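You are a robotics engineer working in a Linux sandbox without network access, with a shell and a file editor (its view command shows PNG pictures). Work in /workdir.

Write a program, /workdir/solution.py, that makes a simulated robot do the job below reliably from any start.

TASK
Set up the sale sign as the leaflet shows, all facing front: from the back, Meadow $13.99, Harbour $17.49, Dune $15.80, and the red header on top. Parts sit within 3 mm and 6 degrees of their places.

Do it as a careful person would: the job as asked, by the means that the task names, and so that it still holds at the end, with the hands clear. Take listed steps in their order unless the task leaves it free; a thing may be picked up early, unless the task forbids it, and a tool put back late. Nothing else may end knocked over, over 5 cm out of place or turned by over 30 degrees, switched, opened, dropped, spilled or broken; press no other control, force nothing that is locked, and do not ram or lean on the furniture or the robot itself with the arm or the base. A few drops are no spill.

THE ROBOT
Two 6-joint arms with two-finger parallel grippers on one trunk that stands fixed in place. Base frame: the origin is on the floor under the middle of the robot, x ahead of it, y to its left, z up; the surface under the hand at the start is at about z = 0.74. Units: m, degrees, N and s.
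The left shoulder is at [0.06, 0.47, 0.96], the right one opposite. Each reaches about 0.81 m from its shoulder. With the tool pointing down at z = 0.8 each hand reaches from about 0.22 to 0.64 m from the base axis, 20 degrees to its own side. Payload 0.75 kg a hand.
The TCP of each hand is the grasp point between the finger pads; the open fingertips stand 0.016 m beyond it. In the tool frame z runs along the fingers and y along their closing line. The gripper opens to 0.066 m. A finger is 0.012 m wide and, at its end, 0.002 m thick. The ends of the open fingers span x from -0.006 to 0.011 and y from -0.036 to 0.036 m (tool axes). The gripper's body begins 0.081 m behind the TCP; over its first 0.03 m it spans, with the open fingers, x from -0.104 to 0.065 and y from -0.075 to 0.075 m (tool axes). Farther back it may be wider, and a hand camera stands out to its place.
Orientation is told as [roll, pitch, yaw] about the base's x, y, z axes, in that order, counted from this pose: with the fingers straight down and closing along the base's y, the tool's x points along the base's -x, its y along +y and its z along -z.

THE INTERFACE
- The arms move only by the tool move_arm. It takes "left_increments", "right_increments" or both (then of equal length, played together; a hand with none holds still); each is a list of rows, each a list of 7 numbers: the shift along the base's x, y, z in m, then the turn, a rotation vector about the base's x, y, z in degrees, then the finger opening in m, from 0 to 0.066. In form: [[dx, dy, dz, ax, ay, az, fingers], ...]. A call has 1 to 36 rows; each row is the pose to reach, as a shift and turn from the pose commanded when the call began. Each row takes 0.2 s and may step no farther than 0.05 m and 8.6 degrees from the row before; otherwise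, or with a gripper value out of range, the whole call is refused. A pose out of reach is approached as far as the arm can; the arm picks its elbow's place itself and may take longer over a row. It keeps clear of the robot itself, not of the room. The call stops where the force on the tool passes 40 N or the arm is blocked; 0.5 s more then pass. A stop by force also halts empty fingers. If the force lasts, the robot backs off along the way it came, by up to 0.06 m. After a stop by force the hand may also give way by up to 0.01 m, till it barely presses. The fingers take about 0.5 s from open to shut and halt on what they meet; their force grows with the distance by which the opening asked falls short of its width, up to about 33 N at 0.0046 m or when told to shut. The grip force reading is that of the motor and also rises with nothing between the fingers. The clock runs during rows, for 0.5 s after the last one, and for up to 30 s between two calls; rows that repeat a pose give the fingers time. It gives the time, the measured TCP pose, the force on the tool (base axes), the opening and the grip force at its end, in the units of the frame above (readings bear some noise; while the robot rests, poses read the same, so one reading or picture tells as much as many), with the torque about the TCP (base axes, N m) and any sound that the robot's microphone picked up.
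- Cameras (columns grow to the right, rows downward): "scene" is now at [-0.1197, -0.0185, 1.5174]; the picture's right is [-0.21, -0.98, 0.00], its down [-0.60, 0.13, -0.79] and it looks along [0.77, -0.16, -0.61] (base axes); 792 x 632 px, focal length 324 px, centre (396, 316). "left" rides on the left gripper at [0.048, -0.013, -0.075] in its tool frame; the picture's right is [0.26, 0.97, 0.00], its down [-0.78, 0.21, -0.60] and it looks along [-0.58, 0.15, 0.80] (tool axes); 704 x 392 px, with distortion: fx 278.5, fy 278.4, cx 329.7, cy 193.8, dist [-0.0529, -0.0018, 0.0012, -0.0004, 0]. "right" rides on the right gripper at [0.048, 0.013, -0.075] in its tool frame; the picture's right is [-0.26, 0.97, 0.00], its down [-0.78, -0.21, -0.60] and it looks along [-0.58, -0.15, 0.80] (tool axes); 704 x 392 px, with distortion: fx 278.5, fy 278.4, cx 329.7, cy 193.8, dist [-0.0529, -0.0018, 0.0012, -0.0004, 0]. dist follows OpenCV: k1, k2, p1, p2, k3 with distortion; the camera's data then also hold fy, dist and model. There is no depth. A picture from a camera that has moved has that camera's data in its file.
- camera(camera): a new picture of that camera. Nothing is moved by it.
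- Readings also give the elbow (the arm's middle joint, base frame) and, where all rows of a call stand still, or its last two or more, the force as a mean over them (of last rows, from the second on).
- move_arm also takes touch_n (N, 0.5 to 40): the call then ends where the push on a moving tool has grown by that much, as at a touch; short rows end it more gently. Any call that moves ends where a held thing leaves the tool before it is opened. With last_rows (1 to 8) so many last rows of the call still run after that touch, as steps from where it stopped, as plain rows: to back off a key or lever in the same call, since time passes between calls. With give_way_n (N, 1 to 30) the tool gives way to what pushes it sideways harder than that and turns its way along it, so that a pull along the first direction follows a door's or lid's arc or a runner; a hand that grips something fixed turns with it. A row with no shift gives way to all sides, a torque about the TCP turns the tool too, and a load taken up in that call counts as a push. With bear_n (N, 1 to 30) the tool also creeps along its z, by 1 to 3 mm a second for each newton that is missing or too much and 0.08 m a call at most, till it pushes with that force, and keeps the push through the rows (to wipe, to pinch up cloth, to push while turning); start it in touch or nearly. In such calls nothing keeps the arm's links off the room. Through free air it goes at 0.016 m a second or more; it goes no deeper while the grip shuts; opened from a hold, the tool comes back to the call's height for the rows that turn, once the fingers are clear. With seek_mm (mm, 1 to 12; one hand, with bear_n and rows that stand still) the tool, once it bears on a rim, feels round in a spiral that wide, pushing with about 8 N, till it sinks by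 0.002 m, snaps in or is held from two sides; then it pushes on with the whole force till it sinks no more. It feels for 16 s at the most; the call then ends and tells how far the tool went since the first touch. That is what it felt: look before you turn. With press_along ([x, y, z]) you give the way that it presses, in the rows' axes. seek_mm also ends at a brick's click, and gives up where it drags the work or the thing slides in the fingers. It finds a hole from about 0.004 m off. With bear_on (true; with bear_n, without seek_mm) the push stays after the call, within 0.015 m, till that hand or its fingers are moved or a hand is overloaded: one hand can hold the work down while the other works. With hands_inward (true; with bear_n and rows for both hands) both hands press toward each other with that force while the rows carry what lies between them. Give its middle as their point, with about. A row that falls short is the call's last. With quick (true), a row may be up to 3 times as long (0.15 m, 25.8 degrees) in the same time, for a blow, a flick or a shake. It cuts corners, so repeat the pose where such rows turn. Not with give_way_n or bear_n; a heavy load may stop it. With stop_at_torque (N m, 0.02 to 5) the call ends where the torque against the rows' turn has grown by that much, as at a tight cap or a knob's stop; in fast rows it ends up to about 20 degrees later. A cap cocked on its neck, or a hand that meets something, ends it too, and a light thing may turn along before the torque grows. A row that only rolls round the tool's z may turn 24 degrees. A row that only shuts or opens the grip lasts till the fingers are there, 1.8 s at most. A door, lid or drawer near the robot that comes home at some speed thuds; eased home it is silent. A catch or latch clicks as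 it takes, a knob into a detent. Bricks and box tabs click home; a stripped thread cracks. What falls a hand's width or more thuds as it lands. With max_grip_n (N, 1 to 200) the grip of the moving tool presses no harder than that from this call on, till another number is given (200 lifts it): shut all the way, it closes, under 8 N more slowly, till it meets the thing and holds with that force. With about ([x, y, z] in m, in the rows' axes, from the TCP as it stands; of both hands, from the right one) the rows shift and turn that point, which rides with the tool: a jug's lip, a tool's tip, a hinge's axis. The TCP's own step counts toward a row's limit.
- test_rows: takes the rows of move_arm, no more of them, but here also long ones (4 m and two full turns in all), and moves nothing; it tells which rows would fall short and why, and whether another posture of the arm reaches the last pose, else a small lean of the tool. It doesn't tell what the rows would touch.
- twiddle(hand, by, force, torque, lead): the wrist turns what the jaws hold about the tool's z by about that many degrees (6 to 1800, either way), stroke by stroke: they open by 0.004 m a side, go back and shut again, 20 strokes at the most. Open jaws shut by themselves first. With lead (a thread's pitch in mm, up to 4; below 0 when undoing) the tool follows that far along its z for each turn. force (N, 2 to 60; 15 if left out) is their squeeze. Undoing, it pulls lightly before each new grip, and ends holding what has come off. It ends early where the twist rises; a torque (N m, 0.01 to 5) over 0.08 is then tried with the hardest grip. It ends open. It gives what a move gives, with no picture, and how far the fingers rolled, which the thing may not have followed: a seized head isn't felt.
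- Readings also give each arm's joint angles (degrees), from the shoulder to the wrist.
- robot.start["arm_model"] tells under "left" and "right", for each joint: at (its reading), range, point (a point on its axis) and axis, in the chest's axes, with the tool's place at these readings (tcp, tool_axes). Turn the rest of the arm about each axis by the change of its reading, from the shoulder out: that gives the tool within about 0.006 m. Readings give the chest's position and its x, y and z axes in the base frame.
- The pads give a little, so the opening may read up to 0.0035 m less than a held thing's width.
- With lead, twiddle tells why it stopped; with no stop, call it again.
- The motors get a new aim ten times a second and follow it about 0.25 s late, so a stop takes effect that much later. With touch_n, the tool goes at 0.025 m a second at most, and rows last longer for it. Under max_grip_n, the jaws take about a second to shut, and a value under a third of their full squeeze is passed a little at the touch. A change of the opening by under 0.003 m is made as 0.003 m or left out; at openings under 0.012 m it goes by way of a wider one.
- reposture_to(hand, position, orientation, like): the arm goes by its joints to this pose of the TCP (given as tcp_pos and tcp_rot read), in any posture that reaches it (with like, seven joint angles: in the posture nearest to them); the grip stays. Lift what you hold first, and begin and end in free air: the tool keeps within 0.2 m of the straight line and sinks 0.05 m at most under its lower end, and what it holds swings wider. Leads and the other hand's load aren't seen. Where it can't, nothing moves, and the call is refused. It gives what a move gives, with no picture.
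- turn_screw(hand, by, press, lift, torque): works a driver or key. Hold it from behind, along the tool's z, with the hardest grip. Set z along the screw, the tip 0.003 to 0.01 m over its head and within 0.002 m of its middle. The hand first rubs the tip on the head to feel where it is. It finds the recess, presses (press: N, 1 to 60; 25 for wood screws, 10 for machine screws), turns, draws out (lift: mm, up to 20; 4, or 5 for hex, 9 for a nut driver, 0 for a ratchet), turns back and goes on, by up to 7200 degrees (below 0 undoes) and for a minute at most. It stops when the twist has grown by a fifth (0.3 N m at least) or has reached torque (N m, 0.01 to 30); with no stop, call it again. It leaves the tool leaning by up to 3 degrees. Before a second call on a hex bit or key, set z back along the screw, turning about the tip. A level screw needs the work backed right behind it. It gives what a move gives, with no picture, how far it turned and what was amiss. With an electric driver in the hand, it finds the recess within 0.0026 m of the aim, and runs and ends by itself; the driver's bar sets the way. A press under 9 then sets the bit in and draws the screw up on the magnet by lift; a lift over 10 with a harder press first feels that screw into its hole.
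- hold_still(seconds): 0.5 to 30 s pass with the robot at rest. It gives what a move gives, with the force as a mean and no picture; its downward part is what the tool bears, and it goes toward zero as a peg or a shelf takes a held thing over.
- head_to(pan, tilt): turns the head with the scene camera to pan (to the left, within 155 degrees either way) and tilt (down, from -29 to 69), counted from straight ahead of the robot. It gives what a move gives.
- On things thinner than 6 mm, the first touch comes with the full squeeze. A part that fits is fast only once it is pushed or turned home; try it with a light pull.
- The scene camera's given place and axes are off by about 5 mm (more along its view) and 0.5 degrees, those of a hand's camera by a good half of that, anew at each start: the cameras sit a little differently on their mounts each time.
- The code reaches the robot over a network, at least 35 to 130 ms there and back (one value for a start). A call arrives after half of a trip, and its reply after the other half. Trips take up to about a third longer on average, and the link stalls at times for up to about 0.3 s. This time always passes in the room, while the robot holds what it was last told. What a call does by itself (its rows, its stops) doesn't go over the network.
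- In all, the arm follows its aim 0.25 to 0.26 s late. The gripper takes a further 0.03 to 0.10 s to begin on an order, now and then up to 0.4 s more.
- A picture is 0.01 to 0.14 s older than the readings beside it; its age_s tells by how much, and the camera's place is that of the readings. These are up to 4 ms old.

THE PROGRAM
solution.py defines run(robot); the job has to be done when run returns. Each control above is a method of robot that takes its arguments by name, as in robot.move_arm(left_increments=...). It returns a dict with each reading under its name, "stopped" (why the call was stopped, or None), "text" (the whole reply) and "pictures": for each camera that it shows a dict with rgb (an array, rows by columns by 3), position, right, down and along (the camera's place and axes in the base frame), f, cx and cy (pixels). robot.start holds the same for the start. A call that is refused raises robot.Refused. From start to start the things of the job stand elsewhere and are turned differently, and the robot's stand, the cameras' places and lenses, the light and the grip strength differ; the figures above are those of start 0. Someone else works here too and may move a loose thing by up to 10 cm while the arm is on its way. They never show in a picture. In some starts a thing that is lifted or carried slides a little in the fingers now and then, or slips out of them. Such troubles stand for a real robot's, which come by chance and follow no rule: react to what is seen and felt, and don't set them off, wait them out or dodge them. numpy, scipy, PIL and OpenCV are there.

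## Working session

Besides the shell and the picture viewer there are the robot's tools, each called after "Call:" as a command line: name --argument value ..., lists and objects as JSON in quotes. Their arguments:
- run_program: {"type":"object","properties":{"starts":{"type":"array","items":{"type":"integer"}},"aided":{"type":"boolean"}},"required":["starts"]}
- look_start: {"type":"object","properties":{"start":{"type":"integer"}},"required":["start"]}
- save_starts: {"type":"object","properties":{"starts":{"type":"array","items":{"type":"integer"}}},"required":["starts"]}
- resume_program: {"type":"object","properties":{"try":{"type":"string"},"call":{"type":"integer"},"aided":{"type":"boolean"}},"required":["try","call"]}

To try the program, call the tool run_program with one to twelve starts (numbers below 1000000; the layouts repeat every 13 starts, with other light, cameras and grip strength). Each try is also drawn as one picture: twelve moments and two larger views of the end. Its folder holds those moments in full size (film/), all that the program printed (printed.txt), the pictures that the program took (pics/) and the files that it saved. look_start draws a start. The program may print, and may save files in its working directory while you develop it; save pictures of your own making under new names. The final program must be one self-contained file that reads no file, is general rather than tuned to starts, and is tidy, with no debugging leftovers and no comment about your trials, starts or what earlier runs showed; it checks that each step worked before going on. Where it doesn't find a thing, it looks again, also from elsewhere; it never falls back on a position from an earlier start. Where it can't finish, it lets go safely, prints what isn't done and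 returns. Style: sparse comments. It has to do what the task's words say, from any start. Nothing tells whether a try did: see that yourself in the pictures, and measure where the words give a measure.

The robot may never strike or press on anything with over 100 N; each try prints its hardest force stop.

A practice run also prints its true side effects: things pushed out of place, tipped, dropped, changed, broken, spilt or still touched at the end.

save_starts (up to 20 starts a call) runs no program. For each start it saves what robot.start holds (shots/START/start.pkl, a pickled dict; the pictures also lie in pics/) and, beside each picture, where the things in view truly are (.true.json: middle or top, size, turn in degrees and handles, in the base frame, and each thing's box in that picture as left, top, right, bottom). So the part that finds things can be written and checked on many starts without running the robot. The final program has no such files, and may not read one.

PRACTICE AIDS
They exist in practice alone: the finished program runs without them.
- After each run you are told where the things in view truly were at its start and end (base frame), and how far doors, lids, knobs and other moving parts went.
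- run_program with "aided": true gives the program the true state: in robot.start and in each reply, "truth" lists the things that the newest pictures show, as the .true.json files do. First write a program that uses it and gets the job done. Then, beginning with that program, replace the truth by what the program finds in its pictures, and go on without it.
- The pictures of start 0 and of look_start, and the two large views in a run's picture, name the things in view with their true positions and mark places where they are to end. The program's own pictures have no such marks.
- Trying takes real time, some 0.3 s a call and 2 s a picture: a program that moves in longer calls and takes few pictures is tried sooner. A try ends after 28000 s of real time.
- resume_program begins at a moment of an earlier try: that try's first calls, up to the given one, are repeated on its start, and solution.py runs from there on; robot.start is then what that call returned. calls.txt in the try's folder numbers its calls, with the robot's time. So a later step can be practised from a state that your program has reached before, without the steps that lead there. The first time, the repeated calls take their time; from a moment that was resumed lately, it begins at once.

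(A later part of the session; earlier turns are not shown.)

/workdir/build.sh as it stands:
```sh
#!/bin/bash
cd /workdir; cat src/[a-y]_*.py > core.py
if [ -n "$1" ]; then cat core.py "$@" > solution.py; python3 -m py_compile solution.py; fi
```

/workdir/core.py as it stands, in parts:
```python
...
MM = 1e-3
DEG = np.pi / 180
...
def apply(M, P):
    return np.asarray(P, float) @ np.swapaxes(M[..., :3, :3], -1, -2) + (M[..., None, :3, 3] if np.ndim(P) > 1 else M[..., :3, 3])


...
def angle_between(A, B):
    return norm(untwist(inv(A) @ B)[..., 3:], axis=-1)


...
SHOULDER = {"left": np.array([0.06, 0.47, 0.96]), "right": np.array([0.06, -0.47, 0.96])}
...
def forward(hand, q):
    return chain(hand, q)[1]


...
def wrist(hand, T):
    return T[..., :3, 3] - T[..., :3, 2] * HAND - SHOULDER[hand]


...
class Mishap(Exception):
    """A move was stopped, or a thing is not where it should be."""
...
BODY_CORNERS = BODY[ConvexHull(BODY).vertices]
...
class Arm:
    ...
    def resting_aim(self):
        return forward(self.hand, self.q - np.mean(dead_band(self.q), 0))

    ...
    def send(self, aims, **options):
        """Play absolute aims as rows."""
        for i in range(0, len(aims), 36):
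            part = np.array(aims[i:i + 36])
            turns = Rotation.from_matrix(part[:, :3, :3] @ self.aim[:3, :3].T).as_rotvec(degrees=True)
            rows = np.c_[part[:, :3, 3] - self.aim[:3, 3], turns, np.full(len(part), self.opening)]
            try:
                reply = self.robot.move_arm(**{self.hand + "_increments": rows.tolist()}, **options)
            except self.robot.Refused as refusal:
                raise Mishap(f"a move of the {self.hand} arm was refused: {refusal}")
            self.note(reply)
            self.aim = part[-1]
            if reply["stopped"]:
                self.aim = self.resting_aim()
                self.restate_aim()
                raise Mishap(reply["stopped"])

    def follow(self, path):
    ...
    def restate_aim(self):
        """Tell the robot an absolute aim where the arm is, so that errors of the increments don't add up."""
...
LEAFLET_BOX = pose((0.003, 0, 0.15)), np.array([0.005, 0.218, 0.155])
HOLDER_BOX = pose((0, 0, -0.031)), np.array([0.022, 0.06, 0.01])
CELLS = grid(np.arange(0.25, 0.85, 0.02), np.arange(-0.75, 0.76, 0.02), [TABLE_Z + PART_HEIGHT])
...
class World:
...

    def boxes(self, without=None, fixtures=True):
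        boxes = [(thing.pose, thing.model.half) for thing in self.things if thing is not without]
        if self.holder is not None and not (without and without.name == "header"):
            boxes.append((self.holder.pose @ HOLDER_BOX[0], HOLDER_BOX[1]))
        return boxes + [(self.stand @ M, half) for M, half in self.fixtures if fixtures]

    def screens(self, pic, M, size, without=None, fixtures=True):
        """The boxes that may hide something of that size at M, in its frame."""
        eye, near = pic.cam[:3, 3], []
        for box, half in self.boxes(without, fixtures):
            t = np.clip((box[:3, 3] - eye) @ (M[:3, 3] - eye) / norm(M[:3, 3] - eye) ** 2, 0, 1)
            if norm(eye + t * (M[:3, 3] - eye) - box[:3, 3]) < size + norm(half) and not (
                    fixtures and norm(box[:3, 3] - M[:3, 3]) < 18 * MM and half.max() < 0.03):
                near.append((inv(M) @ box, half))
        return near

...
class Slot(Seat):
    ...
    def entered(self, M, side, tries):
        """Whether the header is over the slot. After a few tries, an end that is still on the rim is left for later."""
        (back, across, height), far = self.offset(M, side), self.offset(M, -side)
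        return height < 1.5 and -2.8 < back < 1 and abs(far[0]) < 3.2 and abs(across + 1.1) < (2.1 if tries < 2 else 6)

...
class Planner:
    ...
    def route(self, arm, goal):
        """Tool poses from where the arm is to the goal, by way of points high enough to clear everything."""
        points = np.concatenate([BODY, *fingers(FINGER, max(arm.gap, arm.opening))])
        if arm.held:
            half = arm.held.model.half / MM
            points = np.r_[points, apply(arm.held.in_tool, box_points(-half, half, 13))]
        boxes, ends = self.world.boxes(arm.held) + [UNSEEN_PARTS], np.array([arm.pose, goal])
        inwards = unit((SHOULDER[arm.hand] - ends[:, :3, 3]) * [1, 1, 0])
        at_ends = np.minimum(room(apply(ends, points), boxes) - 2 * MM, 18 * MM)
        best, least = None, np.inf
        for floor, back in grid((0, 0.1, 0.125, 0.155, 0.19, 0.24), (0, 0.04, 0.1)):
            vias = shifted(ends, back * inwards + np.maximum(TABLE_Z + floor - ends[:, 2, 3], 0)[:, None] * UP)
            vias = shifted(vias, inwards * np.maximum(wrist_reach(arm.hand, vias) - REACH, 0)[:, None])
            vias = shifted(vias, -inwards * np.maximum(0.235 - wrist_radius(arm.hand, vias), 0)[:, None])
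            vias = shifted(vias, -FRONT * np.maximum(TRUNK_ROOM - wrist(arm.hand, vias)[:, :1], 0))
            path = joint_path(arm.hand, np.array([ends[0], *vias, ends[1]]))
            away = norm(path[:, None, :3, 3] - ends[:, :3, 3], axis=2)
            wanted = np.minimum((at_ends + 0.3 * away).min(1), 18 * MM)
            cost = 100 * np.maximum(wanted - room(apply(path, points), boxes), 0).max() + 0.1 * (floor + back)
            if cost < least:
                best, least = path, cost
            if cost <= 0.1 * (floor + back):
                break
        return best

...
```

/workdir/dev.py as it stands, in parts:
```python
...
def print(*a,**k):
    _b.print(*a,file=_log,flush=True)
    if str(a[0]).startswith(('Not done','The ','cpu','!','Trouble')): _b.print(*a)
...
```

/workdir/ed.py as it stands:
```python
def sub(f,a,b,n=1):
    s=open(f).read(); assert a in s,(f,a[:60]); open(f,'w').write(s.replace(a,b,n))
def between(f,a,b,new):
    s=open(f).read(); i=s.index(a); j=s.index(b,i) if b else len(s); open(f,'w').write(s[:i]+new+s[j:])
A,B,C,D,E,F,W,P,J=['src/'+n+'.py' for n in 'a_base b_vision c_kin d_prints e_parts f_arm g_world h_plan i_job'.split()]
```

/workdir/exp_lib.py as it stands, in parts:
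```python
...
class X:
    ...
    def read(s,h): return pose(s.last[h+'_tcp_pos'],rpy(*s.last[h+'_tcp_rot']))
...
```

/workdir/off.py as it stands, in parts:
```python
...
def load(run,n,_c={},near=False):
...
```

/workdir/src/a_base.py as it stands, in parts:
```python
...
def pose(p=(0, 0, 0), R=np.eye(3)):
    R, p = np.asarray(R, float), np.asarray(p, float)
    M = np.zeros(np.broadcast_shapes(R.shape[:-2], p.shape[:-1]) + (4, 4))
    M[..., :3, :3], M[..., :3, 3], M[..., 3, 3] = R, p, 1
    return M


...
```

```bash
cd /workdir; for s in 41 44 50; do echo "== $s"; grep -n -B3 "Trouble" runs/026_start$s/log.txt | grep -v "^--" | grep -v "dropped\|left the fingers\|! drop" | grep -B3 "Trouble" | cut -c1-140 | head -48; done
```

```text
== 41
27-L19 c76 r [dun mea]
28-  -- reach c76
29-L20 c80 l [1 dun mea]
30:Trouble: stopped in row 6 (left hand): the held thing left the tool; the commanded pose is now the measured one.
--
128-    TEXT ["left hand out of reach, approached as far as the arm can: row 2 (row 2: the arm would meet the robot's body; short by 0.015 m
129-    TEXT ["left hand out of reach, approached as far as the arm can: row 1 (row 1: the arm would meet the robot's body; short by 0.008 m
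130-    TEXT ['left hand out of reach, approached as far as the arm can: row 3 (row 3: joint 4 at its end (1 is at the shoulder); short by 0
131:Trouble: the left arm fell short of its goal.
138-L88 c334 l S0.96/281 [1 dun 3?[0.-1.0.1]-0.0]
139-  -- reach c334
140-L89 c338 r S0.90/391 []
141:Trouble: the 3 is not where it was, or can't be reached.
--
250-  -- reach c605
251-    TEXT ["left hand out of reach, approached as far as the arm can: row 35 (row 35: the arm would meet the robot's body; short by 0.009
252-L162 c608 l [dun]
253:Trouble: the 7 is not where it was, or can't be reached.
254-L163 c610 l [4 7?[-0.-0.-1.]0.2]
255-  -- reach c610
256-L164 c612 l S0.92/583 [9 dun]
257:Trouble: the 7 is not where it was, or can't be reached.
268-    TEXT ["left hand out of reach, approached as far as the arm can: row 24 (row 24: the arm would meet the robot's body; short by 0.007
269-    TEXT ["left hand out of reach, approached as far as the arm can: row 2 (row 2: the arm would meet the robot's body; short by 0.006 m
270-    TEXT ["left hand out of reach, approached as far as the arm can: row 2 (row 2: the arm would meet the robot's body; short by 0.005 m
271:Trouble: the left arm fell short of its goal.
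== 44
54-L34 c137 l [1 9 2 3?[-0.40.90.]0.0]
55-  -- reach c137
56-L35 c139 l []
57:Trouble: the 3 is not where it was, or can't be reached.
--
198-L154 c447 l [9?[1.-0.-0.1]0.0]
199-L155 c449 l [9?[-0.1.-0.]0.0]
200-L156 c451 l []
201:Trouble: the 9 is not where it was, or can't be reached.
218-L169 c498 r S0.98/441 [1 9?[-0.1.0.2]0.9]
219-  -- reach c498
220-L170 c502 l S0.82/1175 [dun]
221:Trouble: the 9 is not where it was, or can't be reached.
237-L186 c546 l [9]
238-  -- reach c546
239-L187 c550 r S0.92/671 []
240:Trouble: the 9 is not where it was, or can't be reached.
248-L192 c569 l [1 2 9]
249-  -- reach c569
250-L193 c573 r [1]
251:Trouble: the 9 is not where it was, or can't be reached.
--
294-L219 c663 l [1 2 7?[0.50.9-0.1]0.0]
295-L220 c665 l [1 2 7?[0.40.9-0.2]0.0]
296-L221 c667 l [1 2 2]
297:Trouble: the 7 is not where it was, or can't be reached.
299-  -- reach c669
300-L223 c671 l S0.84/298 [1 7?[0.9-0.4-0.]0.0]
301-L224 c673 l [1 2]
302:Trouble: the 7 is not where it was, or can't be reached.
--
410-===== 8 in the front row c916
411-  -- reach c916
412-L291 c920 l [2]
413:Trouble: the 8 is not where it was, or can't be reached.
== 50
48-  -- reach c119
49-L30 c121 l [3?[-0.21.-0.2]0.1]
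50-L31 c123 l [9 9 2]
51:Trouble: the 3 is not where it was, or can't be reached.
55-L34 c129 l [9 3?[-0.21.-0.2]0.1]
56-L35 c131 l [1 3?[-0.20.9-0.4]0.1]
57-L36 c134 l [9 9 2 3?[-0.21.-0.2]0.1]
58:Trouble: the 3 is not where it was, or can't be reached.
60-  -- reach c136
61-L38 c138 l [3?[-0.21.-0.2]0.1]
62-L39 c141 l []
63:Trouble: the 3 is not where it was, or can't be reached.
--
167-L104 c376 l [7?[-0.80.5-0.1]0.0]
168-L105 c379 l [1 2 3 7?[-0.80.5-0.2]0.0]
169-L106 c381 l [1 7?[-0.80.6-0.]0.0]
170:Trouble: the 7 is not gripped well.
180-L113 c415 r [2 3 7?[0.7-0.7-0.]0.4]
181-L114 c419 l S0.87/1021 [2 2 7?[0.7-0.8-0.1]0.4]
182-L115 c423 r [2 3 9 7?[0.6-0.8-0.2]0.4]
183:Trouble: the 7 is not where it was, or can't be reached.
186-L117 c429 l [2 3 9 7?[-0.60.80.]0.0]
187-L118 c432 l [2 2 3 9 7?[0.6-0.7-0.1]0.0]
188-L119 c435 l S0.92/659 [2 2 9 7?[0.6-0.8-0.]0.0]
189:Trouble: the 7 is not gripped well.
190-  -- reach c442
191-L120 c446 r [2 3]
192:Trouble: the 7 is not where it was, or can't be reached.
196-L123 c454 l [2 3 9 7?[0.6-0.8-0.]0.0]
197-L124 c458 r [2 3 9 7?[0.6-0.7-0.2]0.0]
198-L125 c462 l [2 2 3 9 7?[0.6-0.8-0.]0.0]
199:Trouble: the 7 is not where it was, or can't be reached.
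--
255-L176 c614 l [2 9 7?[0.6-0.8-0.]0.0 4?[-0.21.0.1]0.1]
256-  -- reach c614
257-L177 c616 l [2 1]
258:Trouble: the 4 is not where it was, or can't be reached.
--
441-L294 c994 l [2 7?[-0.5-0.9-0.1]-0.6]
442-  -- reach c994
443-L295 c996 l [2]
444:Trouble: the 7 is not where it was, or can't be reached.
451-  -- reach c1008
452-L302 c1010 l [2 7?[0.9-0.5-0.1]1.1]
453-L303 c1012 l [2 4?[-0.11.0.1]0.1]
454:Trouble: the 7 is not where it was, or can't be reached.
457-  -- reach c1016
458-L306 c1018 l [2 4?[-0.1.0.1]0.5 7]
```

```bash
cd /workdir; grep -c "TEXT" runs/02[3-6]_*/log.txt | grep -v ":0"; grep -h "TEXT" runs/0[12]*/log.txt | sed 's/.*(row [0-9]*: //; s/;.*//' | sort | uniq -c; python3 - <<'E'
from core import *
import pickle,glob
np.set_printoptions(precision=2,suppress=True,linewidth=200)
for d in sorted(glob.glob('runs/02[3-6]_*')):
    try: D=pickle.load(open(d+'/dev.pkl','rb'))
    except: continue
    for hand,q0,a0,path,aim,q,held in D['moves']:
        T=forward(hand,path[-1]); e=norm(T[:3,3]-forward(hand,q)[:3,3]); a=angle_between(T,forward(hand,q))/DEG
        if e>.011 or a>3.5: print(d[5:],hand[0],'err %.0f %.1f'%(e*1e3,a),'q',(path[-1]/DEG).round(),'got',(q/DEG).round(),'wrist',wrist(hand,T)+SHOULDER[hand],'tcp',T[:3,3],held)
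E
```

```text
runs/026_start41/log.txt:7
runs/026_start43/log.txt:2
runs/026_start44/log.txt:1
runs/026_start50/log.txt:1
      1 joint 4 at its end (1 is at the shoulder)
     12 the arm would meet the robot's body
023_start24 r err 13 1.6 q [  0. -17.  28.   0.  78.   0.] got [  1. -17.  27.  -1.  80.   2.] wrist [ 0.32 -0.47  1.2 ] tcp [ 0.32 -0.47  1.  ] None
024_start41 r err 16 1.0 q [ 54.  59. -56.  -2.  58.   1.] got [ 54.  58. -57.  -2.  59.   1.] wrist [0.4  0.01 1.05] tcp [0.47 0.08 0.87] None
024_start42 r err 15 1.4 q [ 18.  69. -68.  21.  67. -73.] got [ 18.  69. -68.  21.  66. -73.] wrist [ 0.63 -0.28  1.01] tcp [ 0.69 -0.2   0.84] None
025_start41 r err 15 1.3 q [ 54.  59. -56.  -2.  58.   1.] got [ 54.  58. -57.  -3.  58.   1.] wrist [0.4  0.01 1.05] tcp [0.47 0.08 0.87] None
026_start41 r err 18 1.6 q [ 54.  59. -56.  -2.  58.   1.] got [ 54.  58. -57.  -2.  58.   1.] wrist [0.4  0.01 1.05] tcp [0.47 0.08 0.87] None
026_start41 l err 93 171.6 q [-39.  66. -58. -15. 115. -25.] got [-55.  17.  47. 123.  20.  29.] wrist [0.52 0.09 0.98] tcp [0.41 0.13 0.82] None
026_start41 l err 89 63.3 q [-39.  66. -58. -15. 115. -25.] got [-57.  43. -14.   7.  78.  17.] wrist [0.52 0.09 0.98] tcp [0.41 0.13 0.82] None
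026_start41 l err 113 59.4 q [-69.  35.   4.  34.  69.  47.] got [-57.  19.  22. -31.  53.  82.] wrist [0.23 0.05 0.98] tcp [0.31 0.12 0.81] None
026_start41 l err 111 58.3 q [-69.  35.   4.  34.  69.  47.] got [-57.  19.  22. -30.  53.  81.] wrist [0.23 0.05 0.98] tcp [0.31 0.12 0.81] None
026_start43 l err 3 6.6 q [-75.  51. -24.  40.  76.  63.] got [-74.  47. -19.  38.  70.  67.] wrist [ 0.2  -0.05  0.96] tcp [0.31 0.   0.81] None
026_start43 l err 7 5.8 q [-62.  45. -25.   9.  70.   8.] got [-62.  42. -18.  12.  64.  10.] wrist [ 0.31 -0.    1.02] tcp [0.34 0.01 0.83] None
026_start43 l err 3 6.6 q [-58.  47. -21.  -0.  63.  16.] got [-58.  43. -14.   2.  55.  18.] wrist [0.34 0.02 0.99] tcp [0.35 0.02 0.79] None
026_start43 l err 6 6.1 q [-58.  47. -21.  -0.  63.  16.] got [-58.  44. -15.   2.  55.  18.] wrist [0.34 0.02 0.99] tcp [0.35 0.02 0.79] None
026_start43 l err 5 6.0 q [-58.  47. -21.  -0.  63.  16.] got [-58.  44. -15.   1.  55.  18.] wrist [0.34 0.02 0.99] tcp [0.35 0.02 0.79] None
026_start43 l err 4 6.4 q [-58.  50. -21.  -0.  60.  16.] got [-58.  46. -14.   2.  52.  18.] wrist [0.34 0.02 0.96] tcp [0.35 0.02 0.77] None
026_start43 l err 7 6.1 q [-58.  50. -21.  -0.  60.  16.] got [-58.  47. -14.   2.  51.  18.] wrist [0.34 0.02 0.96] tcp [0.35 0.02 0.77] None
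026_start43 l err 7 5.9 q [-58.  50. -21.  -0.  60.  16.] got [-58.  47. -14.   2.  52.  18.] wrist [0.34 0.02 0.96] tcp [0.35 0.02 0.77] None
026_start43 l err 4 5.8 q [-58.  43. -15.   1.  56.  18.] got [-58.  40.  -9.   2.  48.  20.] wrist [0.33 0.04 1.  ] tcp [0.35 0.02 0.8 ] 1
026_start43 l err 3 6.3 q [-56.  18.  29.   2.  38. -25.] got [-58.  17.  32.  10.  35. -31.] wrist [0.26 0.18 1.01] tcp [0.27 0.17 0.81] 1
026_start43 l err 5 6.6 q [-57.  25.  29.   6.  32. -32.] got [-60.  24.  32.  16.  29. -39.] wrist [0.25 0.17 0.96] tcp [0.27 0.17 0.76] 1
026_start43 l err 4 6.2 q [-64.  13.  34.  21.  38. -42.] got [-66.  12.  36.  30.  37. -47.] wrist [0.21 0.17 1.02] tcp [0.26 0.17 0.83] None
026_start43 l err 4 6.4 q [-73.  36.   5.  27.  79.  41.] got [-72.  32.   9.  26.  73.  45.] wrist [0.19 0.04 0.97] tcp [0.25 0.14 0.81] None
026_start43 l err 8 10.7 q [-72.  44.  -7.  25.  91.  46.] got [-72.  36.   3.  24.  79.  50.] wrist [0.21 0.   0.95] tcp [0.26 0.13 0.81] None
026_start43 l err 9 10.8 q [-58.  30.   6.   6.  71. -26.] got [-61.  26.  12.  15.  67. -29.] wrist [0.3  0.1  1.01] tcp [0.28 0.16 0.82] None
026_start43 l err 10 10.3 q [-57.  27.  17.   6.  55. -27.] got [-61.  26.  22.  17.  51. -33.] wrist [0.28 0.13 0.99] tcp [0.28 0.17 0.79] None
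026_start43 l err 8 10.5 q [-57.  27.  17.   6.  55. -27.] got [-61.  25.  22.  17.  51. -33.] wrist [0.28 0.13 0.99] tcp [0.28 0.17 0.79] None
026_start43 l err 10 10.5 q [-57.  27.  17.   6.  55. -27.] got [-61.  25.  22.  17.  51. -33.] wrist [0.28 0.13 0.99] tcp [0.28 0.17 0.79] None
026_start43 l err 21 11.7 q [-56.  31.  18.   6.  51. -27.] got [-60.  26.  23.  18.  47. -34.] wrist [0.28 0.13 0.96] tcp [0.28 0.17 0.76] None
026_start43 l err 21 12.0 q [-56.  31.  18.   6.  51. -27.] got [-60.  26.  23.  19.  47. -35.] wrist [0.28 0.13 0.96] tcp [0.28 0.17 0.76] None
026_start43 l err 22 12.1 q [-56.  31.  18.   6.  51. -27.] got [-60.  26.  23.  19.  47. -35.] wrist [0.28 0.13 0.96] tcp [0.28 0.17 0.76] None
026_start43 l err 8 10.4 q [-62.  18.  19.  16.  57. -32.] got [-66.  16.  24.  28.  55. -39.] wrist [0.24 0.13 1.04] tcp [0.28 0.16 0.85] None
026_start43 l err 8 10.4 q [-24.  30.   3.  -0.  56.  36.] got [-24.  24.  13.   1.  42.  40.] wrist [0.47 0.29 1.03] tcp [0.48 0.28 0.83] None
026_start43 l err 8 10.3 q [-24.  33.   4.  -0.  51.  35.] got [-24.  28.  14.   1.  37.  38.] wrist [0.47 0.29 1.  ] tcp [0.48 0.28 0.8 ] None
026_start43 l err 7 10.5 q [-24.  33.   4.  -0.  51.  35.] got [-24.  28.  14.   1.  37.  38.] wrist [0.47 0.29 1.  ] tcp [0.48 0.28 0.8 ] None
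026_start43 l err 7 10.8 q [-24.  33.   4.  -0.  51.  35.] got [-24.  28.  14.   2.  37.  38.] wrist [0.47 0.29 1.  ] tcp [0.48 0.28 0.8 ] None
026_start43 l err 8 10.9 q [-24.  37.   4.  -0.  47.  35.] got [-24.  31.  15.   2.  32.  38.] wrist [0.47 0.29 0.97] tcp [0.48 0.28 0.77] None
026_start43 l err 7 10.7 q [-24.  37.   4.  -0.  47.  35.] got [-24.  32.  14.   2.  33.  38.] wrist [0.47 0.29 0.97] tcp [0.48 0.28 0.77] None
026_start43 l err 7 10.4 q [-24.  37.   4.  -0.  47.  35.] got [-24.  32.  14.   1.  33.  38.] wrist [0.47 0.29 0.97] tcp [0.48 0.28 0.77] None
026_start43 l err 5 10.9 q [-24.  27.  13.   2.  39.  38.] got [-24.  23.  22.   2.  24.  42.] wrist [0.44 0.3  1.01] tcp [0.48 0.29 0.81] 3
026_start43 l err 8 10.8 q [-54.  37.  -6.   5.  51.  -4.] got [-56.  33.   3.  17.  40. -11.] wrist [0.35 0.08 1.01] tcp [0.37 0.06 0.81] 3
026_start43 l err 10 10.7 q [-54.  41.  -4.   5.  43.  -4.] got [-56.  37.   6.  20.  32. -14.] wrist [0.34 0.08 0.97] tcp [0.37 0.06 0.77] 3
026_start43 l err 7 10.4 q [-60.  25.  16.  36.  31. -27.] got [-62.  24.  23.  63.  27. -51.] wrist [0.26 0.12 1.01] tcp [0.35 0.08 0.83] None
026_start43 l err 5 10.4 q [ -1. -16.  28.  -0.  76.   2.] got [ -5. -21.  32.   7.  70.  -0.] wrist [0.33 0.47 1.2 ] tcp [0.33 0.47 1.  ] None
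026_start44 l err 56 0.2 q [-71.  59. -38.  19. 107.  29.] got [-70.  58. -27.  19.  96.  26.] wrist [ 0.24 -0.07  0.96] tcp [0.26 0.06 0.81] None
026_start44 l err 71 2.5 q [ -0. -17.  29.  -0.  77.   1.] got [  7. -11.  37.  -2.  65.  10.] wrist [0.32 0.47 1.2 ] tcp [0.33 0.47 1.  ] None
026_start50 l err 52 83.4 q [-73.  43. -12.  28.  82.  48.] got [-58.  40. -21.  -7.  83.  -5.] wrist [ 0.21 -0.01  0.98] tcp [0.28 0.08 0.82] None
```

```bash
cd /workdir; python3 - <<'E'
from core import *
import pickle,glob
np.set_printoptions(precision=3,suppress=True,linewidth=200)
def feats(hand,path):
    T=forward(hand,path); B=apply(T,BODY_CORNERS); w=wrist(hand,T)+SHOULDER[hand]
    return np.c_[norm(w[:,:2],axis=1),norm(B[...,:2],axis=2).min(1),np.where(np.abs(B[...,1])<.15,B[...,0],1).min(1),np.where(np.abs(w[:,1])<.15,w[:,0],1)]
for d in sorted(glob.glob('runs/02[3-6]_*')):
    try: D=pickle.load(open(d+'/dev.pkl','rb'))
    except: continue
    F=[feats(m[0],m[3]) for m in D['moves']]
    print(d[5:],np.concatenate(F).min(0))
    if d[5:8]=='026':
        for i,(m,f) in enumerate(zip(D['moves'],F)):
            if f[:,0].min()<.235 or f[:,1].min()<.15:
                T=forward(m[0],m[3][-1]); print('     ',i,m[0][0],f.min(0),'rows',len(f),'argmin',f.argmin(0),'err %.0f %.1f'%(1e3*norm(T[:3,3]-forward(m[0],m[5])[:3,3]),angle_between(T,forward(m[0],m[5]))/DEG))
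E
```

```text
023_start24 [0.205 0.153 0.153 0.204]
024_start40 [0.222 0.173 0.164 0.217]
024_start41 [0.234 0.19  0.179 0.225]
024_start42 [0.232 0.18  0.171 0.224]
024_start43 [0.22  0.16  0.16  0.217]
024_start44 [0.235 0.182 0.173 0.228]
024_start45 [0.212 0.157 0.154 0.208]
024_start46 [0.219 0.165 0.158 0.213]
024_start47 [0.217 0.166 0.16  0.214]
024_start48 [0.227 0.177 0.174 0.226]
024_start49 [0.254 0.2   0.198 0.251]
024_start50 [0.247 0.189 0.187 0.247]
024_start51 [0.25  0.195 0.195 0.25 ]
025_start41 [0.262 0.214 0.212 0.256]
025_start43 [0.281 0.215 0.213 0.28 ]
025_start47 [0.238 0.195 0.152 0.207]
026_start41 [0.211 0.158 0.149 0.202]
      39 r [0.234 0.17  0.163 0.209] rows 26 argmin [24 25 25 24] err 2 0.1
      40 r [0.235 0.17  0.165 0.212] rows 3 argmin [0 0 0 0] err 4 0.4
      98 r [0.235 0.18  0.178 0.233] rows 31 argmin [29 29 29 29] err 2 0.3
      167 r [0.228 0.18  0.162 0.21 ] rows 25 argmin [23 23 23 23] err 0 0.2
      176 r [0.217 0.171 0.157 0.21 ] rows 28 argmin [22 27 27 22] err 1 0.3
      177 r [0.22  0.175 0.159 0.212] rows 4 argmin [0 0 0 0] err 1 0.3
      178 r [0.218 0.165 0.15  0.202] rows 7 argmin [6 6 6 6] err 3 0.3
      179 r [0.232 0.179 0.17  0.221] rows 27 argmin [0 0 0 0] err 1 0.2
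      274 l [0.217 0.164 0.151 0.208] rows 31 argmin [30 30 30 30] err 2 0.3
      275 l [0.22  0.166 0.153 0.211] rows 4 argmin [0 0 0 0] err 0 0.4
      276 l [0.229 0.176 0.16  0.217] rows 3 argmin [0 0 0 0] err 7 0.9
      277 l [0.235 0.181 0.163 0.221] rows 1 argmin [0 0 0 0] err 3 0.4
      278 l [0.235 0.181 0.163 0.221] rows 1 argmin [0 0 0 0] err 3 0.8
      280 l [0.211 0.158 0.149 0.207] rows 21 argmin [2 2 2 2] err 1 0.4
      319 l [0.231 0.171 0.171 0.228] rows 29 argmin [27 24 24 27] err 9 0.3
      320 l [0.231 0.159 0.151 0.228] rows 39 argmin [ 2 11 16  2] err 8 0.7
      321 l [0.23  0.159 0.149 0.225] rows 39 argmin [37 25 20 37] err 113 59.4
      322 l [0.23  0.161 0.151 0.225] rows 14 argmin [12  4  0 12] err 111 58.3
      323 l [0.23  0.161 0.151 0.225] rows 14 argmin [12  4  0 12] err 1 0.2
      324 l [0.23  0.167 0.166 0.225] rows 40 argmin [1 1 1 1] err 1 0.2
      340 r [0.225 0.173 0.173 0.225] rows 30 argmin [25 28 28 25] err 1 0.2
026_start43 [0.197 0.133 0.132 0.193]
      47 r [0.231 0.177 0.177 0.229] rows 31 argmin [26 26 26 26] err 1 0.2
      140 r [0.21  0.156 0.145 0.2  ] rows 34 argmin [27 27 27 27] err 1 0.4
      157 l [0.206 0.134 0.133 0.205] rows 21 argmin [20 20 20 20] err 1 0.3
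      158 l [0.202 0.137 0.135 0.195] rows 5 argmin [3 0 0 3] err 3 6.6
      159 l [0.209 0.147 0.14  0.206] rows 18 argmin [0 0 0 0] err 7 5.8
      170 l [0.197 0.136 0.136 0.193] rows 21 argmin [20 20 20 20] err 4 6.4
      171 l [0.202 0.133 0.132 0.197] rows 5 argmin [0 0 0 0] err 8 10.7
      172 l [0.21  0.139 0.139 0.207] rows 20 argmin [0 0 0 0] err 9 10.8
      240 l [0.207 0.145 0.143 0.198] rows 26 argmin [24 24 24 24] err 3 0.5
      241 l [0.204 0.146 0.144 0.199] rows 40 argmin [22  1  1  1] err 3 0.5
      242 l [0.204 0.154 0.153 0.202] rows 4 argmin [1 2 2 2] err 3 0.7
      243 l [0.203 0.147 0.144 0.197] rows 36 argmin [20 34 19 33] err 5 2.4
      244 l [0.214 0.161 0.155 0.206] rows 23 argmin [0 0 0 0] err 2 0.7
      262 l [0.223 0.176 0.168 0.218] rows 39 argmin [38 28 33 38] err 2 0.4
      263 l [0.222 0.18  0.169 0.218] rows 4 argmin [0 0 0 0] err 3 0.5
      264 l [0.212 0.162 0.148 0.198] rows 6 argmin [5 5 5 5] err 3 0.4
      265 l [0.213 0.164 0.151 0.2  ] rows 29 argmin [1 0 1 1] err 2 0.8
      347 l [0.232 0.182 0.179 0.229] rows 30 argmin [29 29 24 29] err 1 0.2
      464 r [0.222 0.172 0.158 0.213] rows 22 argmin [21 21 21 21] err 1 0.3
      465 r [0.227 0.176 0.165 0.22 ] rows 4 argmin [0 0 0 0] err 2 0.3
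      469 r [0.223 0.179 0.175 0.222] rows 33 argmin [31 20 31 31] err 3 0.7
026_start44 [0.195 0.14  0.129 0.186]
      27 r [0.206 0.151 0.15  0.203] rows 12 argmin [10 10 10 10] err 1 0.4
      28 r [0.211 0.156 0.155 0.208] rows 3 argmin [0 0 0 0] err 1 0.4
      29 r [0.222 0.168 0.168 0.221] rows 3 argmin [0 0 0 0] err 1 0.2
      30 r [0.23  0.176 0.176 0.229] rows 4 argmin [0 3 3 0] err 4 0.5
      31 r [0.231 0.176 0.176 0.229] rows 14 argmin [1 1 1 1] err 1 0.1
      100 r [0.221 0.146 0.144 0.214] rows 28 argmin [4 4 4 4] err 3 0.3
      272 l [0.219 0.172 0.17  0.219] rows 24 argmin [22 22 22 22] err 2 0.3
      273 l [0.235 0.186 0.186 0.235] rows 24 argmin [0 0 0 0] err 2 0.1
      281 l [0.203 0.157 0.129 0.195] rows 37 argmin [29 29 29 29] err 2 0.3
      348 l [0.225 0.181 0.171 0.221] rows 7 argmin [6 6 6 6] err 3 0.4
      375 l [0.226 0.172 0.169 0.22 ] rows 4 argmin [3 3 3 3] err 4 0.5
      376 l [0.195 0.14  0.134 0.186] rows 6 argmin [5 5 5 5] err 3 0.4
      377 l [0.2   0.146 0.14  0.191] rows 27 argmin [0 0 0 0] err 1 0.3
026_start50 [0.202 0.141 0.127 0.198]
      26 r [0.202 0.148 0.147 0.199] rows 13 argmin [12 12 12 12] err 1 0.3
      27 r [0.207 0.153 0.153 0.204] rows 3 argmin [0 0 0 0] err 1 0.4
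      28 r [0.223 0.17  0.169 0.221] rows 3 argmin [0 0 0 0] err 1 0.4
      29 r [0.232 0.178 0.178 0.23 ] rows 4 argmin [0 0 0 0] err 3 0.1
      30 r [0.231 0.178 0.178 0.23 ] rows 14 argmin [2 2 2 2] err 1 0.3
      88 l [0.209 0.141 0.127 0.208] rows 56 argmin [52 30 32 52] err 52 83.4
      89 l [0.209 0.154 0.147 0.208] rows 18 argmin [16 16 16 16] err 1 0.3
      90 l [0.217 0.155 0.15  0.217] rows 8 argmin [0 0 0 0] err 2 0.2
      98 l [0.207 0.163 0.151 0.206] rows 5 argmin [3 4 3 3] err 0 0.4
      99 l [0.212 0.169 0.154 0.21 ] rows 9 argmin [0 0 0 0] err 3 0.3
      327 l [0.229 0.189 0.172 0.221] rows 8 argmin [7 7 7 7] err 2 0.3
      407 l [0.228 0.178 0.172 0.225] rows 7 argmin [6 6 6 6] err 3 0.3
      509 l [0.228 0.159 0.137 0.198] rows 35 argmin [4 4 4 4] err 1 0.6
      547 l [0.223 0.173 0.159 0.213] rows 6 argmin [5 5 5 5] err 2 0.4
      548 l [0.222 0.172 0.159 0.213] rows 28 argmin [1 1 1 1] err 1 0.1
      573 l [0.217 0.164 0.162 0.215] rows 6 argmin [5 5 5 5] err 2 0.4
      574 l [0.23  0.177 0.176 0.229] rows 35 argmin [0 0 0 0] err 1 0.2
```

```bash
cd /workdir; grep -n "TEXT" runs/026_start41/log.txt | cut -c1-230; python3 - <<'E'
from core import *
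import pickle,glob
np.set_printoptions(precision=3,suppress=True,linewidth=200)
D=pickle.load(open('runs/026_start41/dev.pkl','rb'))
for i,m in enumerate(D['moves']):
    T=forward(m[0],m[3][-1]); e=norm(T[:3,3]-forward(m[0],m[5])[:3,3])
    if e>.03 or 319<=i<=322:
        print(i,m[0],'from',(m[1]/DEG).round(),'to',(m[3][-1]/DEG).round(),'got',(m[5]/DEG).round(),len(m[3]))
        P=m[3]; B=apply(forward(m[0],P),BODY_CORNERS)
        for k in list(range(0,len(P),4)): print('     ',k,(P[k]/DEG).round(),B[k][B[k][:,0].argmin()])
        if i>321: break
E
```

```text
128:    TEXT ["left hand out of reach, approached as far as the arm can: row 2 (row 2: the arm would meet the robot's body; short by 0.015 m and 0.0 degrees)"]
129:    TEXT ["left hand out of reach, approached as far as the arm can: row 1 (row 1: the arm would meet the robot's body; short by 0.008 m and 4.0 degrees)"]
130:    TEXT ['left hand out of reach, approached as far as the arm can: row 3 (row 3: joint 4 at its end (1 is at the shoulder); short by 0.005 m and 5.0 degrees)']
251:    TEXT ["left hand out of reach, approached as far as the arm can: row 35 (row 35: the arm would meet the robot's body; short by 0.009 m and 0.0 degrees)"]
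268:    TEXT ["left hand out of reach, approached as far as the arm can: row 24 (row 24: the arm would meet the robot's body; short by 0.007 m and 5.0 degrees)"]
269:    TEXT ["left hand out of reach, approached as far as the arm can: row 2 (row 2: the arm would meet the robot's body; short by 0.006 m and 0.0 degrees)"]
270:    TEXT ["left hand out of reach, approached as far as the arm can: row 2 (row 2: the arm would meet the robot's body; short by 0.005 m and 2.0 degrees)"]
153 left from [-55.  18.  44. 120.  19.  32.] to [-39.  66. -58. -15. 115. -25.] got [-55.  17.  47. 123.  20.  29.] 50
      0 [-55.  17.  47. 123.  20.  29.] [0.157 0.237 0.853]
      4 [-56.  15.  50. 123.  25.  21.] [0.153 0.233 0.853]
      8 [-54.  18.  44. 112.  31.  18.] [0.183 0.204 0.965]
      12 [-53.  21.  36. 101.  38.  14.] [0.205 0.225 0.947]
      16 [-51.  25.  28.  87.  46.  10.] [0.234 0.183 0.945]
      20 [-49.  29.  19.  71.  54.   5.] [0.275 0.14  0.949]
      24 [-47.  34.   9.  55.  64.  -0.] [0.304 0.165 0.986]
      28 [-45.  39.  -0.  39.  73.  -6.] [0.336 0.182 0.877]
      32 [-44.  43.  -9.  24.  81. -10.] [0.348 0.144 0.883]
      36 [-42.  47. -17.  10.  89. -15.] [0.353 0.19  0.884]
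      40 [-41.  50. -24.  -1.  95. -18.] [0.354 0.163 0.896]
      44 [-39.  53. -30. -11. 101. -21.] [0.359 0.141 0.911]
      48 [-39.  66. -58. -15. 115. -25.] [0.39  0.11  0.915]
154 left from [-55.  17.  47. 123.  20.  29.] to [-39.  66. -58. -15. 115. -25.] got [-57.  43. -14.   7.  78.  17.] 50
      0 [-55.  16.  49. 125.  21.  27.] [0.151 0.247 0.852]
      4 [-55.  15.  51. 126.  25.  19.] [0.152 0.243 0.852]
      8 [-53.  18.  45. 115.  31.  16.] [0.183 0.213 0.963]
      12 [-52.  21.  38. 103.  38.  12.] [0.206 0.233 0.945]
      16 [-50.  25.  29.  89.  46.   8.] [0.236 0.19  0.943]
      20 [-49.  29.  20.  73.  54.   3.] [0.277 0.146 0.946]
      24 [-47.  34.  10.  57.  64.  -2.] [0.305 0.169 0.984]
      28 [-45.  38.   0.  40.  73.  -6.] [0.338 0.187 0.876]
      32 [-43.  43.  -9.  25.  81. -11.] [0.35  0.147 0.882]
      36 [-42.  46. -17.  11.  89. -15.] [0.354 0.192 0.884]
      40 [-40.  50. -24.  -1.  95. -18.] [0.355 0.164 0.895]
      44 [-39.  53. -30. -11. 101. -21.] [0.359 0.141 0.911]
      48 [-39.  66. -58. -15. 115. -25.] [0.39  0.11  0.915]
319 left from [-20.  40.   6. -55.  77. 131.] to [-69.  37.   1.  33.  71.  46.] got [-69.  36.   1.  32.  72.  47.] 29
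      0 [-20.  38.   6. -55.  78. 129.] [0.351 0.262 0.917]
      4 [-24.  35.   5. -49.  80. 121.] [0.339 0.251 0.944]
      8 [-31.  34.   4. -35.  80. 109.] [0.311 0.225 0.942]
      12 [-42.  33.   3. -16.  79.  93.] [0.274 0.096 0.944]
      16 [-53.  33.   2.   3.  78.  76.] [0.231 0.068 0.906]
      20 [-62.  32.   1.  19.  77.  61.] [0.2   0.022 0.934]
      24 [-69.  32.  -0.  32.  77.  50.] [0.171 0.001 0.923]
      28 [-69.  37.   1.  33.  71.  46.] [0.171 0.001 0.874]
320 left from [-69.  36.   1.  32.  72.  47.] to [ -38.   15.   54. -145.   31.  151.] got [ -38.   13.   54. -143.   28.  148.] 39
      0 [-69.  35.   0.  32.  74.  48.] [0.171 0.001 0.895]
      4 [-67.  31.   2.  24.  74.  54.] [0.165 0.009 0.932]
      8 [-64.  28.   8.   7.  69.  63.] [0.16  0.037 0.902]
      12 [-60.  25.  14. -13.  62.  74.] [0.154 0.041 0.936]
      16 [-56.  21.  22. -37.  54.  86.] [0.151 0.137 0.942]
      20 [-51.  17.  31. -63.  46. 100.] [0.162 0.133 0.957]
      24 [-47.  13.  39. -87.  38. 112.] [0.179 0.174 0.92 ]
      28 [ -43.    9.   46. -107.   32.  123.] [0.194 0.209 0.939]
      32 [ -40.    7.   51. -124.   26.  132.] [0.203 0.223 0.935]
      36 [ -38.   12.   54. -141.   29.  146.] [0.197 0.337 0.966]
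321 left from [ -38.   13.   54. -143.   28.  148.] to [-69.  35.   4.  34.  69.  47.] got [-57.  19.  22. -31.  53.  82.] 39
      0 [ -38.   10.   54. -140.   27.  144.] [0.197 0.336 0.974]
      4 [ -40.    6.   51. -124.   25.  131.] [0.203 0.223 0.935]
      8 [ -43.    9.   46. -107.   31.  123.] [0.194 0.21  0.939]
      12 [-47.  12.  40. -86.  37. 112.] [0.179 0.177 0.919]
      16 [-51.  16.  32. -62.  45. 100.] [0.161 0.136 0.955]
      20 [-56.  20.  24. -37.  53.  86.] [0.149 0.142 0.94 ]
      24 [-60.  23.  17. -13.  60.  74.] [0.151 0.048 0.934]
      28 [-64.  26.  10.   8.  67.  64.] [0.157 0.031 0.956]
      32 [-67.  29.   5.  25.  72.  55.] [0.161 0.019 0.932]
      36 [-69.  34.   3.  33.  71.  48.] [0.167 0.012 0.89 ]
322 left from [-57.  19.  22. -31.  53.  82.] to [-69.  35.   4.  34.  69.  47.] got [-57.  19.  22. -30.  53.  81.] 14
      0 [-58.  20.  21. -27.  54.  80.] [0.151 0.139 0.939]
      4 [-61.  25.  16.  -8.  59.  69.] [0.156 0.043 0.918]
      8 [-66.  31.   9.  16.  65.  56.] [0.16  0.024 0.914]
      12 [-69.  35.   4.  34.  69.  47.] [0.167 0.012 0.875]
```

```bash
cd /workdir; python3 - <<'E'
from ed import *
sub(F,'''            if reply["stopped"]:
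                self.aim = self.resting_aim()
                self.restate_aim()
                raise Mishap(reply["stopped"])
''','''            if reply["stopped"] or "out of reach" in reply["text"]:
                self.aim = self.resting_aim()
                self.restate_aim()
                raise Mishap(reply["stopped"] or f"the {self.hand} arm can't go that way")
''')
sub(W,"HOLDER_BOX = ","TRUNK_BOX = pose((0, 0, 0.9)), np.array([0.15, 0.33, 0.4])\nHOLDER_BOX = ")
sub(W,"return boxes + [(self.stand @ M, half) for M, half in self.fixtures if fixtures]","return boxes + [(self.stand @ M, half) for M, half in self.fixtures] + [TRUNK_BOX]")
sub(W,"def boxes(self, without=None, fixtures=True):","def boxes(self, without=None):")
sub(W,"def screens(self, pic, M, size, without=None, fixtures=True):","def screens(self, pic, M, size, without=None):")
sub(W,"self.boxes(without, fixtures):","self.boxes(without):")
sub(W,'''            if norm(eye + t * (M[:3, 3] - eye) - box[:3, 3]) < size + norm(half) and not (
                    fixtures and norm(box[:3, 3] - M[:3, 3]) < 18 * MM and half.max() < 0.03):
''','''            itself = norm(box[:3, 3] - M[:3, 3]) < 18 * MM and half.max() < 0.03
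            if norm(eye + t * (M[:3, 3] - eye) - box[:3, 3]) < size + norm(half) and not itself:
''')
sub(P,"(0, 0.04, 0.1)):","(0, 0.04, 0.1, -0.05)):")
sub(P,"+ 0.1 * (floor + back)\n","+ 0.1 * (floor + abs(back))\n")
sub(P,"if cost <= 0.1 * (floor + back):","if cost <= 0.1 * (floor + abs(back)):")
E
grep -n "fixtures" src/*.py dev.py; ./build.sh;  (python3 t_plan.py 0 1 2 3 4 5 6 2>&1 | cut -c1-300 > /tmp/f4.txt &  python3 t_plan.py 7 8 9 10 11 12 2>&1 | cut -c1-300 > /tmp/p.txt; wait); sleep 15; cat /tmp/f4.txt /tmp/p.txt
```

```text
src/g_world.py:88:        self.fixtures = []
src/g_world.py:124:        self.fixtures = [(inv(self.stand) @ leaflet @ LEAFLET_BOX[0], LEAFLET_BOX[1])] + STEP_BOXES
src/g_world.py:152:        return boxes + [(self.stand @ M, half) for M, half in self.fixtures] + [TRUNK_BOX]
0 11s relays 9 hea: r y86 t30 d2 a-87 m8 c3.7 l14,0
1 12s relays 9 hea: r y-90 t30 d2 a87 m0 c5.6 >(480,-315,-140) r y90 t30 d2 a-87 m0 c2.9 l14,0
2 10s relays 3 hea: r y90 t30 d2 a-87 m0 c5.6 >(445,-105,20) l y-90 t30 d2 a87 m0 c3.1 l15,0
3 13s relays 9 hea: r y88 t30 d2 a-87 m4 c3.4 l14,0
4 12s relays 8 hea: r y90 t30 d2 a-87 m0 c3.1 l14,0
5 12s relays 9 hea: r y86 t30 d2 a-87 m8 c3.9 l14,0
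6 11s relays 7 hea: r y84 t31 d2 a-87 m12 c4.1 l14,0
7 11s relays 9 hea: r y77 t34 d2 a-87 m24 c5.1 l14,0
8 13s relays 9 hea: r y86 t30 d2 a-87 m8 c3.8 l14,0
9 13s relays 9 hea: r y88 t30 d2 a-87 m4 c3.6 l14,0
10 13s relays 8 hea: r y84 t31 d2 a-87 m12 c3.9 l14,0
11 12s relays 9 hea: r y-90 t0 d2 a86 m36 c8.0 >(480,-315,40) r y90 t30 d2 a-87 m0 c2.9 l14,0
12 12s relays 9 hea: r y77 t34 d2 a-87 m24 c5.1 l14,0
```

```bash
cd /workdir; python3 - <<'E'
from ed import *
sub(P,"return height < 1.5 and","return -9 < height < 1.5 and")
E
./build.sh; cat > unused.py <<'E'
import ast,re,collections
s=open('core.py').read(); t=ast.parse(s); words=collections.Counter(re.findall(r'[A-Za-z_]\w*',s))
for n in ast.walk(t):
    if isinstance(n,(ast.FunctionDef,ast.ClassDef)) and words[n.name]<2: print('def',n.name)
    if isinstance(n,ast.Name) and isinstance(n.ctx,ast.Store) and words[n.id]<2: print('name',n.id)
    if isinstance(n,ast.FunctionDef):
        loads={x.id for x in ast.walk(n) if isinstance(x,ast.Name) and isinstance(x.ctx,ast.Load)}
        for x in ast.walk(n):
            if isinstance(x,ast.Name) and isinstance(x.ctx,ast.Store) and x.id not in loads and x.id!='_': print('local',n.name,x.id)
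        for a in n.args.args:
            if a.arg not in loads and a.arg!='self': print('arg',n.name,a.arg)
la={x.attr for x in ast.walk(t) if isinstance(x,ast.Attribute) and isinstance(x.ctx,ast.Load)}
print({x.attr for x in ast.walk(t) if isinstance(x,ast.Attribute) and isinstance(x.ctx,ast.Store)}-la)
L=[len(l) for l in s.split('\n')]; print(len(L),[sum(l>k for l in L) for k in (110,120,130,140)])
E
python3 unused.py; cut -c1-150 src/d_prints.py | head -30; wc -c src/d_prints.py
```

```text
def jacobian
local colour_guesses count
def run
arg hidden eye
arg entered tries
arg nearest M
set()
2046 [127, 58, 23, 5]


# ---------------------------------------------------------------- the parts

# Ink of the prints from 0 to 9, row by row, in cells of 1 mm (digits), 2 (blocks), 2.5 (header) and 20 (leaflet).
PRINTS = {
    "0": "0001466641000 0017999997200 0069975799600 0299710179820 0499400049950 0699200029960 "
         "0799200018970 0799200028970 0899100018970 0799200028970 0799200029960 0699300039950 "
         "0399500069930 0189842499700 0049999999300 0004899973000 0000023200000",
    "1": "0000134430000 0002689950000 0048999950000 0288559950000 0262049950000 0000049950000 "
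         "0000049950000 0000049950000 0000049950000 0000039950000 0000049950000 0000049950000 "
         "0000049950000 0122259962220 0399999999982 0388888888871 0011111111110",
    "2": "0002567652000 0048999998400 0289965799820 0599500169940 0355200049950 0000000059940 "
         "0000000289820 0000002799500 0000038996100 0000489951000 0004998400000 0049983000000 "
         "0289830000000 0699844444430 1899999999970 1788888899970 0011100111000",
    "3": "0002455542000 0048999997300 0389855699710 0698300179930 0343000059940 0000000069930 "
         "0000022489510 0000278984100 0000289985200 0000123489720 0000000049950 0233000029970 "
         "2898100039970 0699622379950 0289998999710 0026889875100 0000122210000",
    "4": "0000000333200 0000004898400 0000028999400 0000069899400 0000497599400 0002893399400 "
         "0006950299400 0049710399400 0179300399400 0595000399400 3995222599621 4999888999985 "
         "3777777899874 0000000399500 0000000399400 0000000387300 0000000011000",
    "5": "0233444444300 0488777777500 0599755555300 0699300110000 0698200000000 0698212211000 "
         "0799567764200 0799877898510 0677533479830 0222100049960 0000000029971 0111000029970 "
         "1565100049960 1699532489930 0379877999500 0035788864000 0001223210000",
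    "7": "0244333444430 0699999999970 0588877789970 0111111149940 0000000179710 0000000499300 "
         "0000002896000 0000006982000 0000039950000 0000079920000 0000399600000 0000699400000 "
         "0001899100000 0002998000000 0003997000000 0004886000000 0000110000000",
    "8": "0013555542000 0158988887300 0499743599720 0799300179930 0798200059940 0699300069930 "
         "0279732489500 0038988996100 0148977797300 0599511269830 1898100039960 2997000029981 "
         "2998100039980 0799511169950 0389977799720 0026888875200 0000122210000",
5668 src/d_prints.py
```

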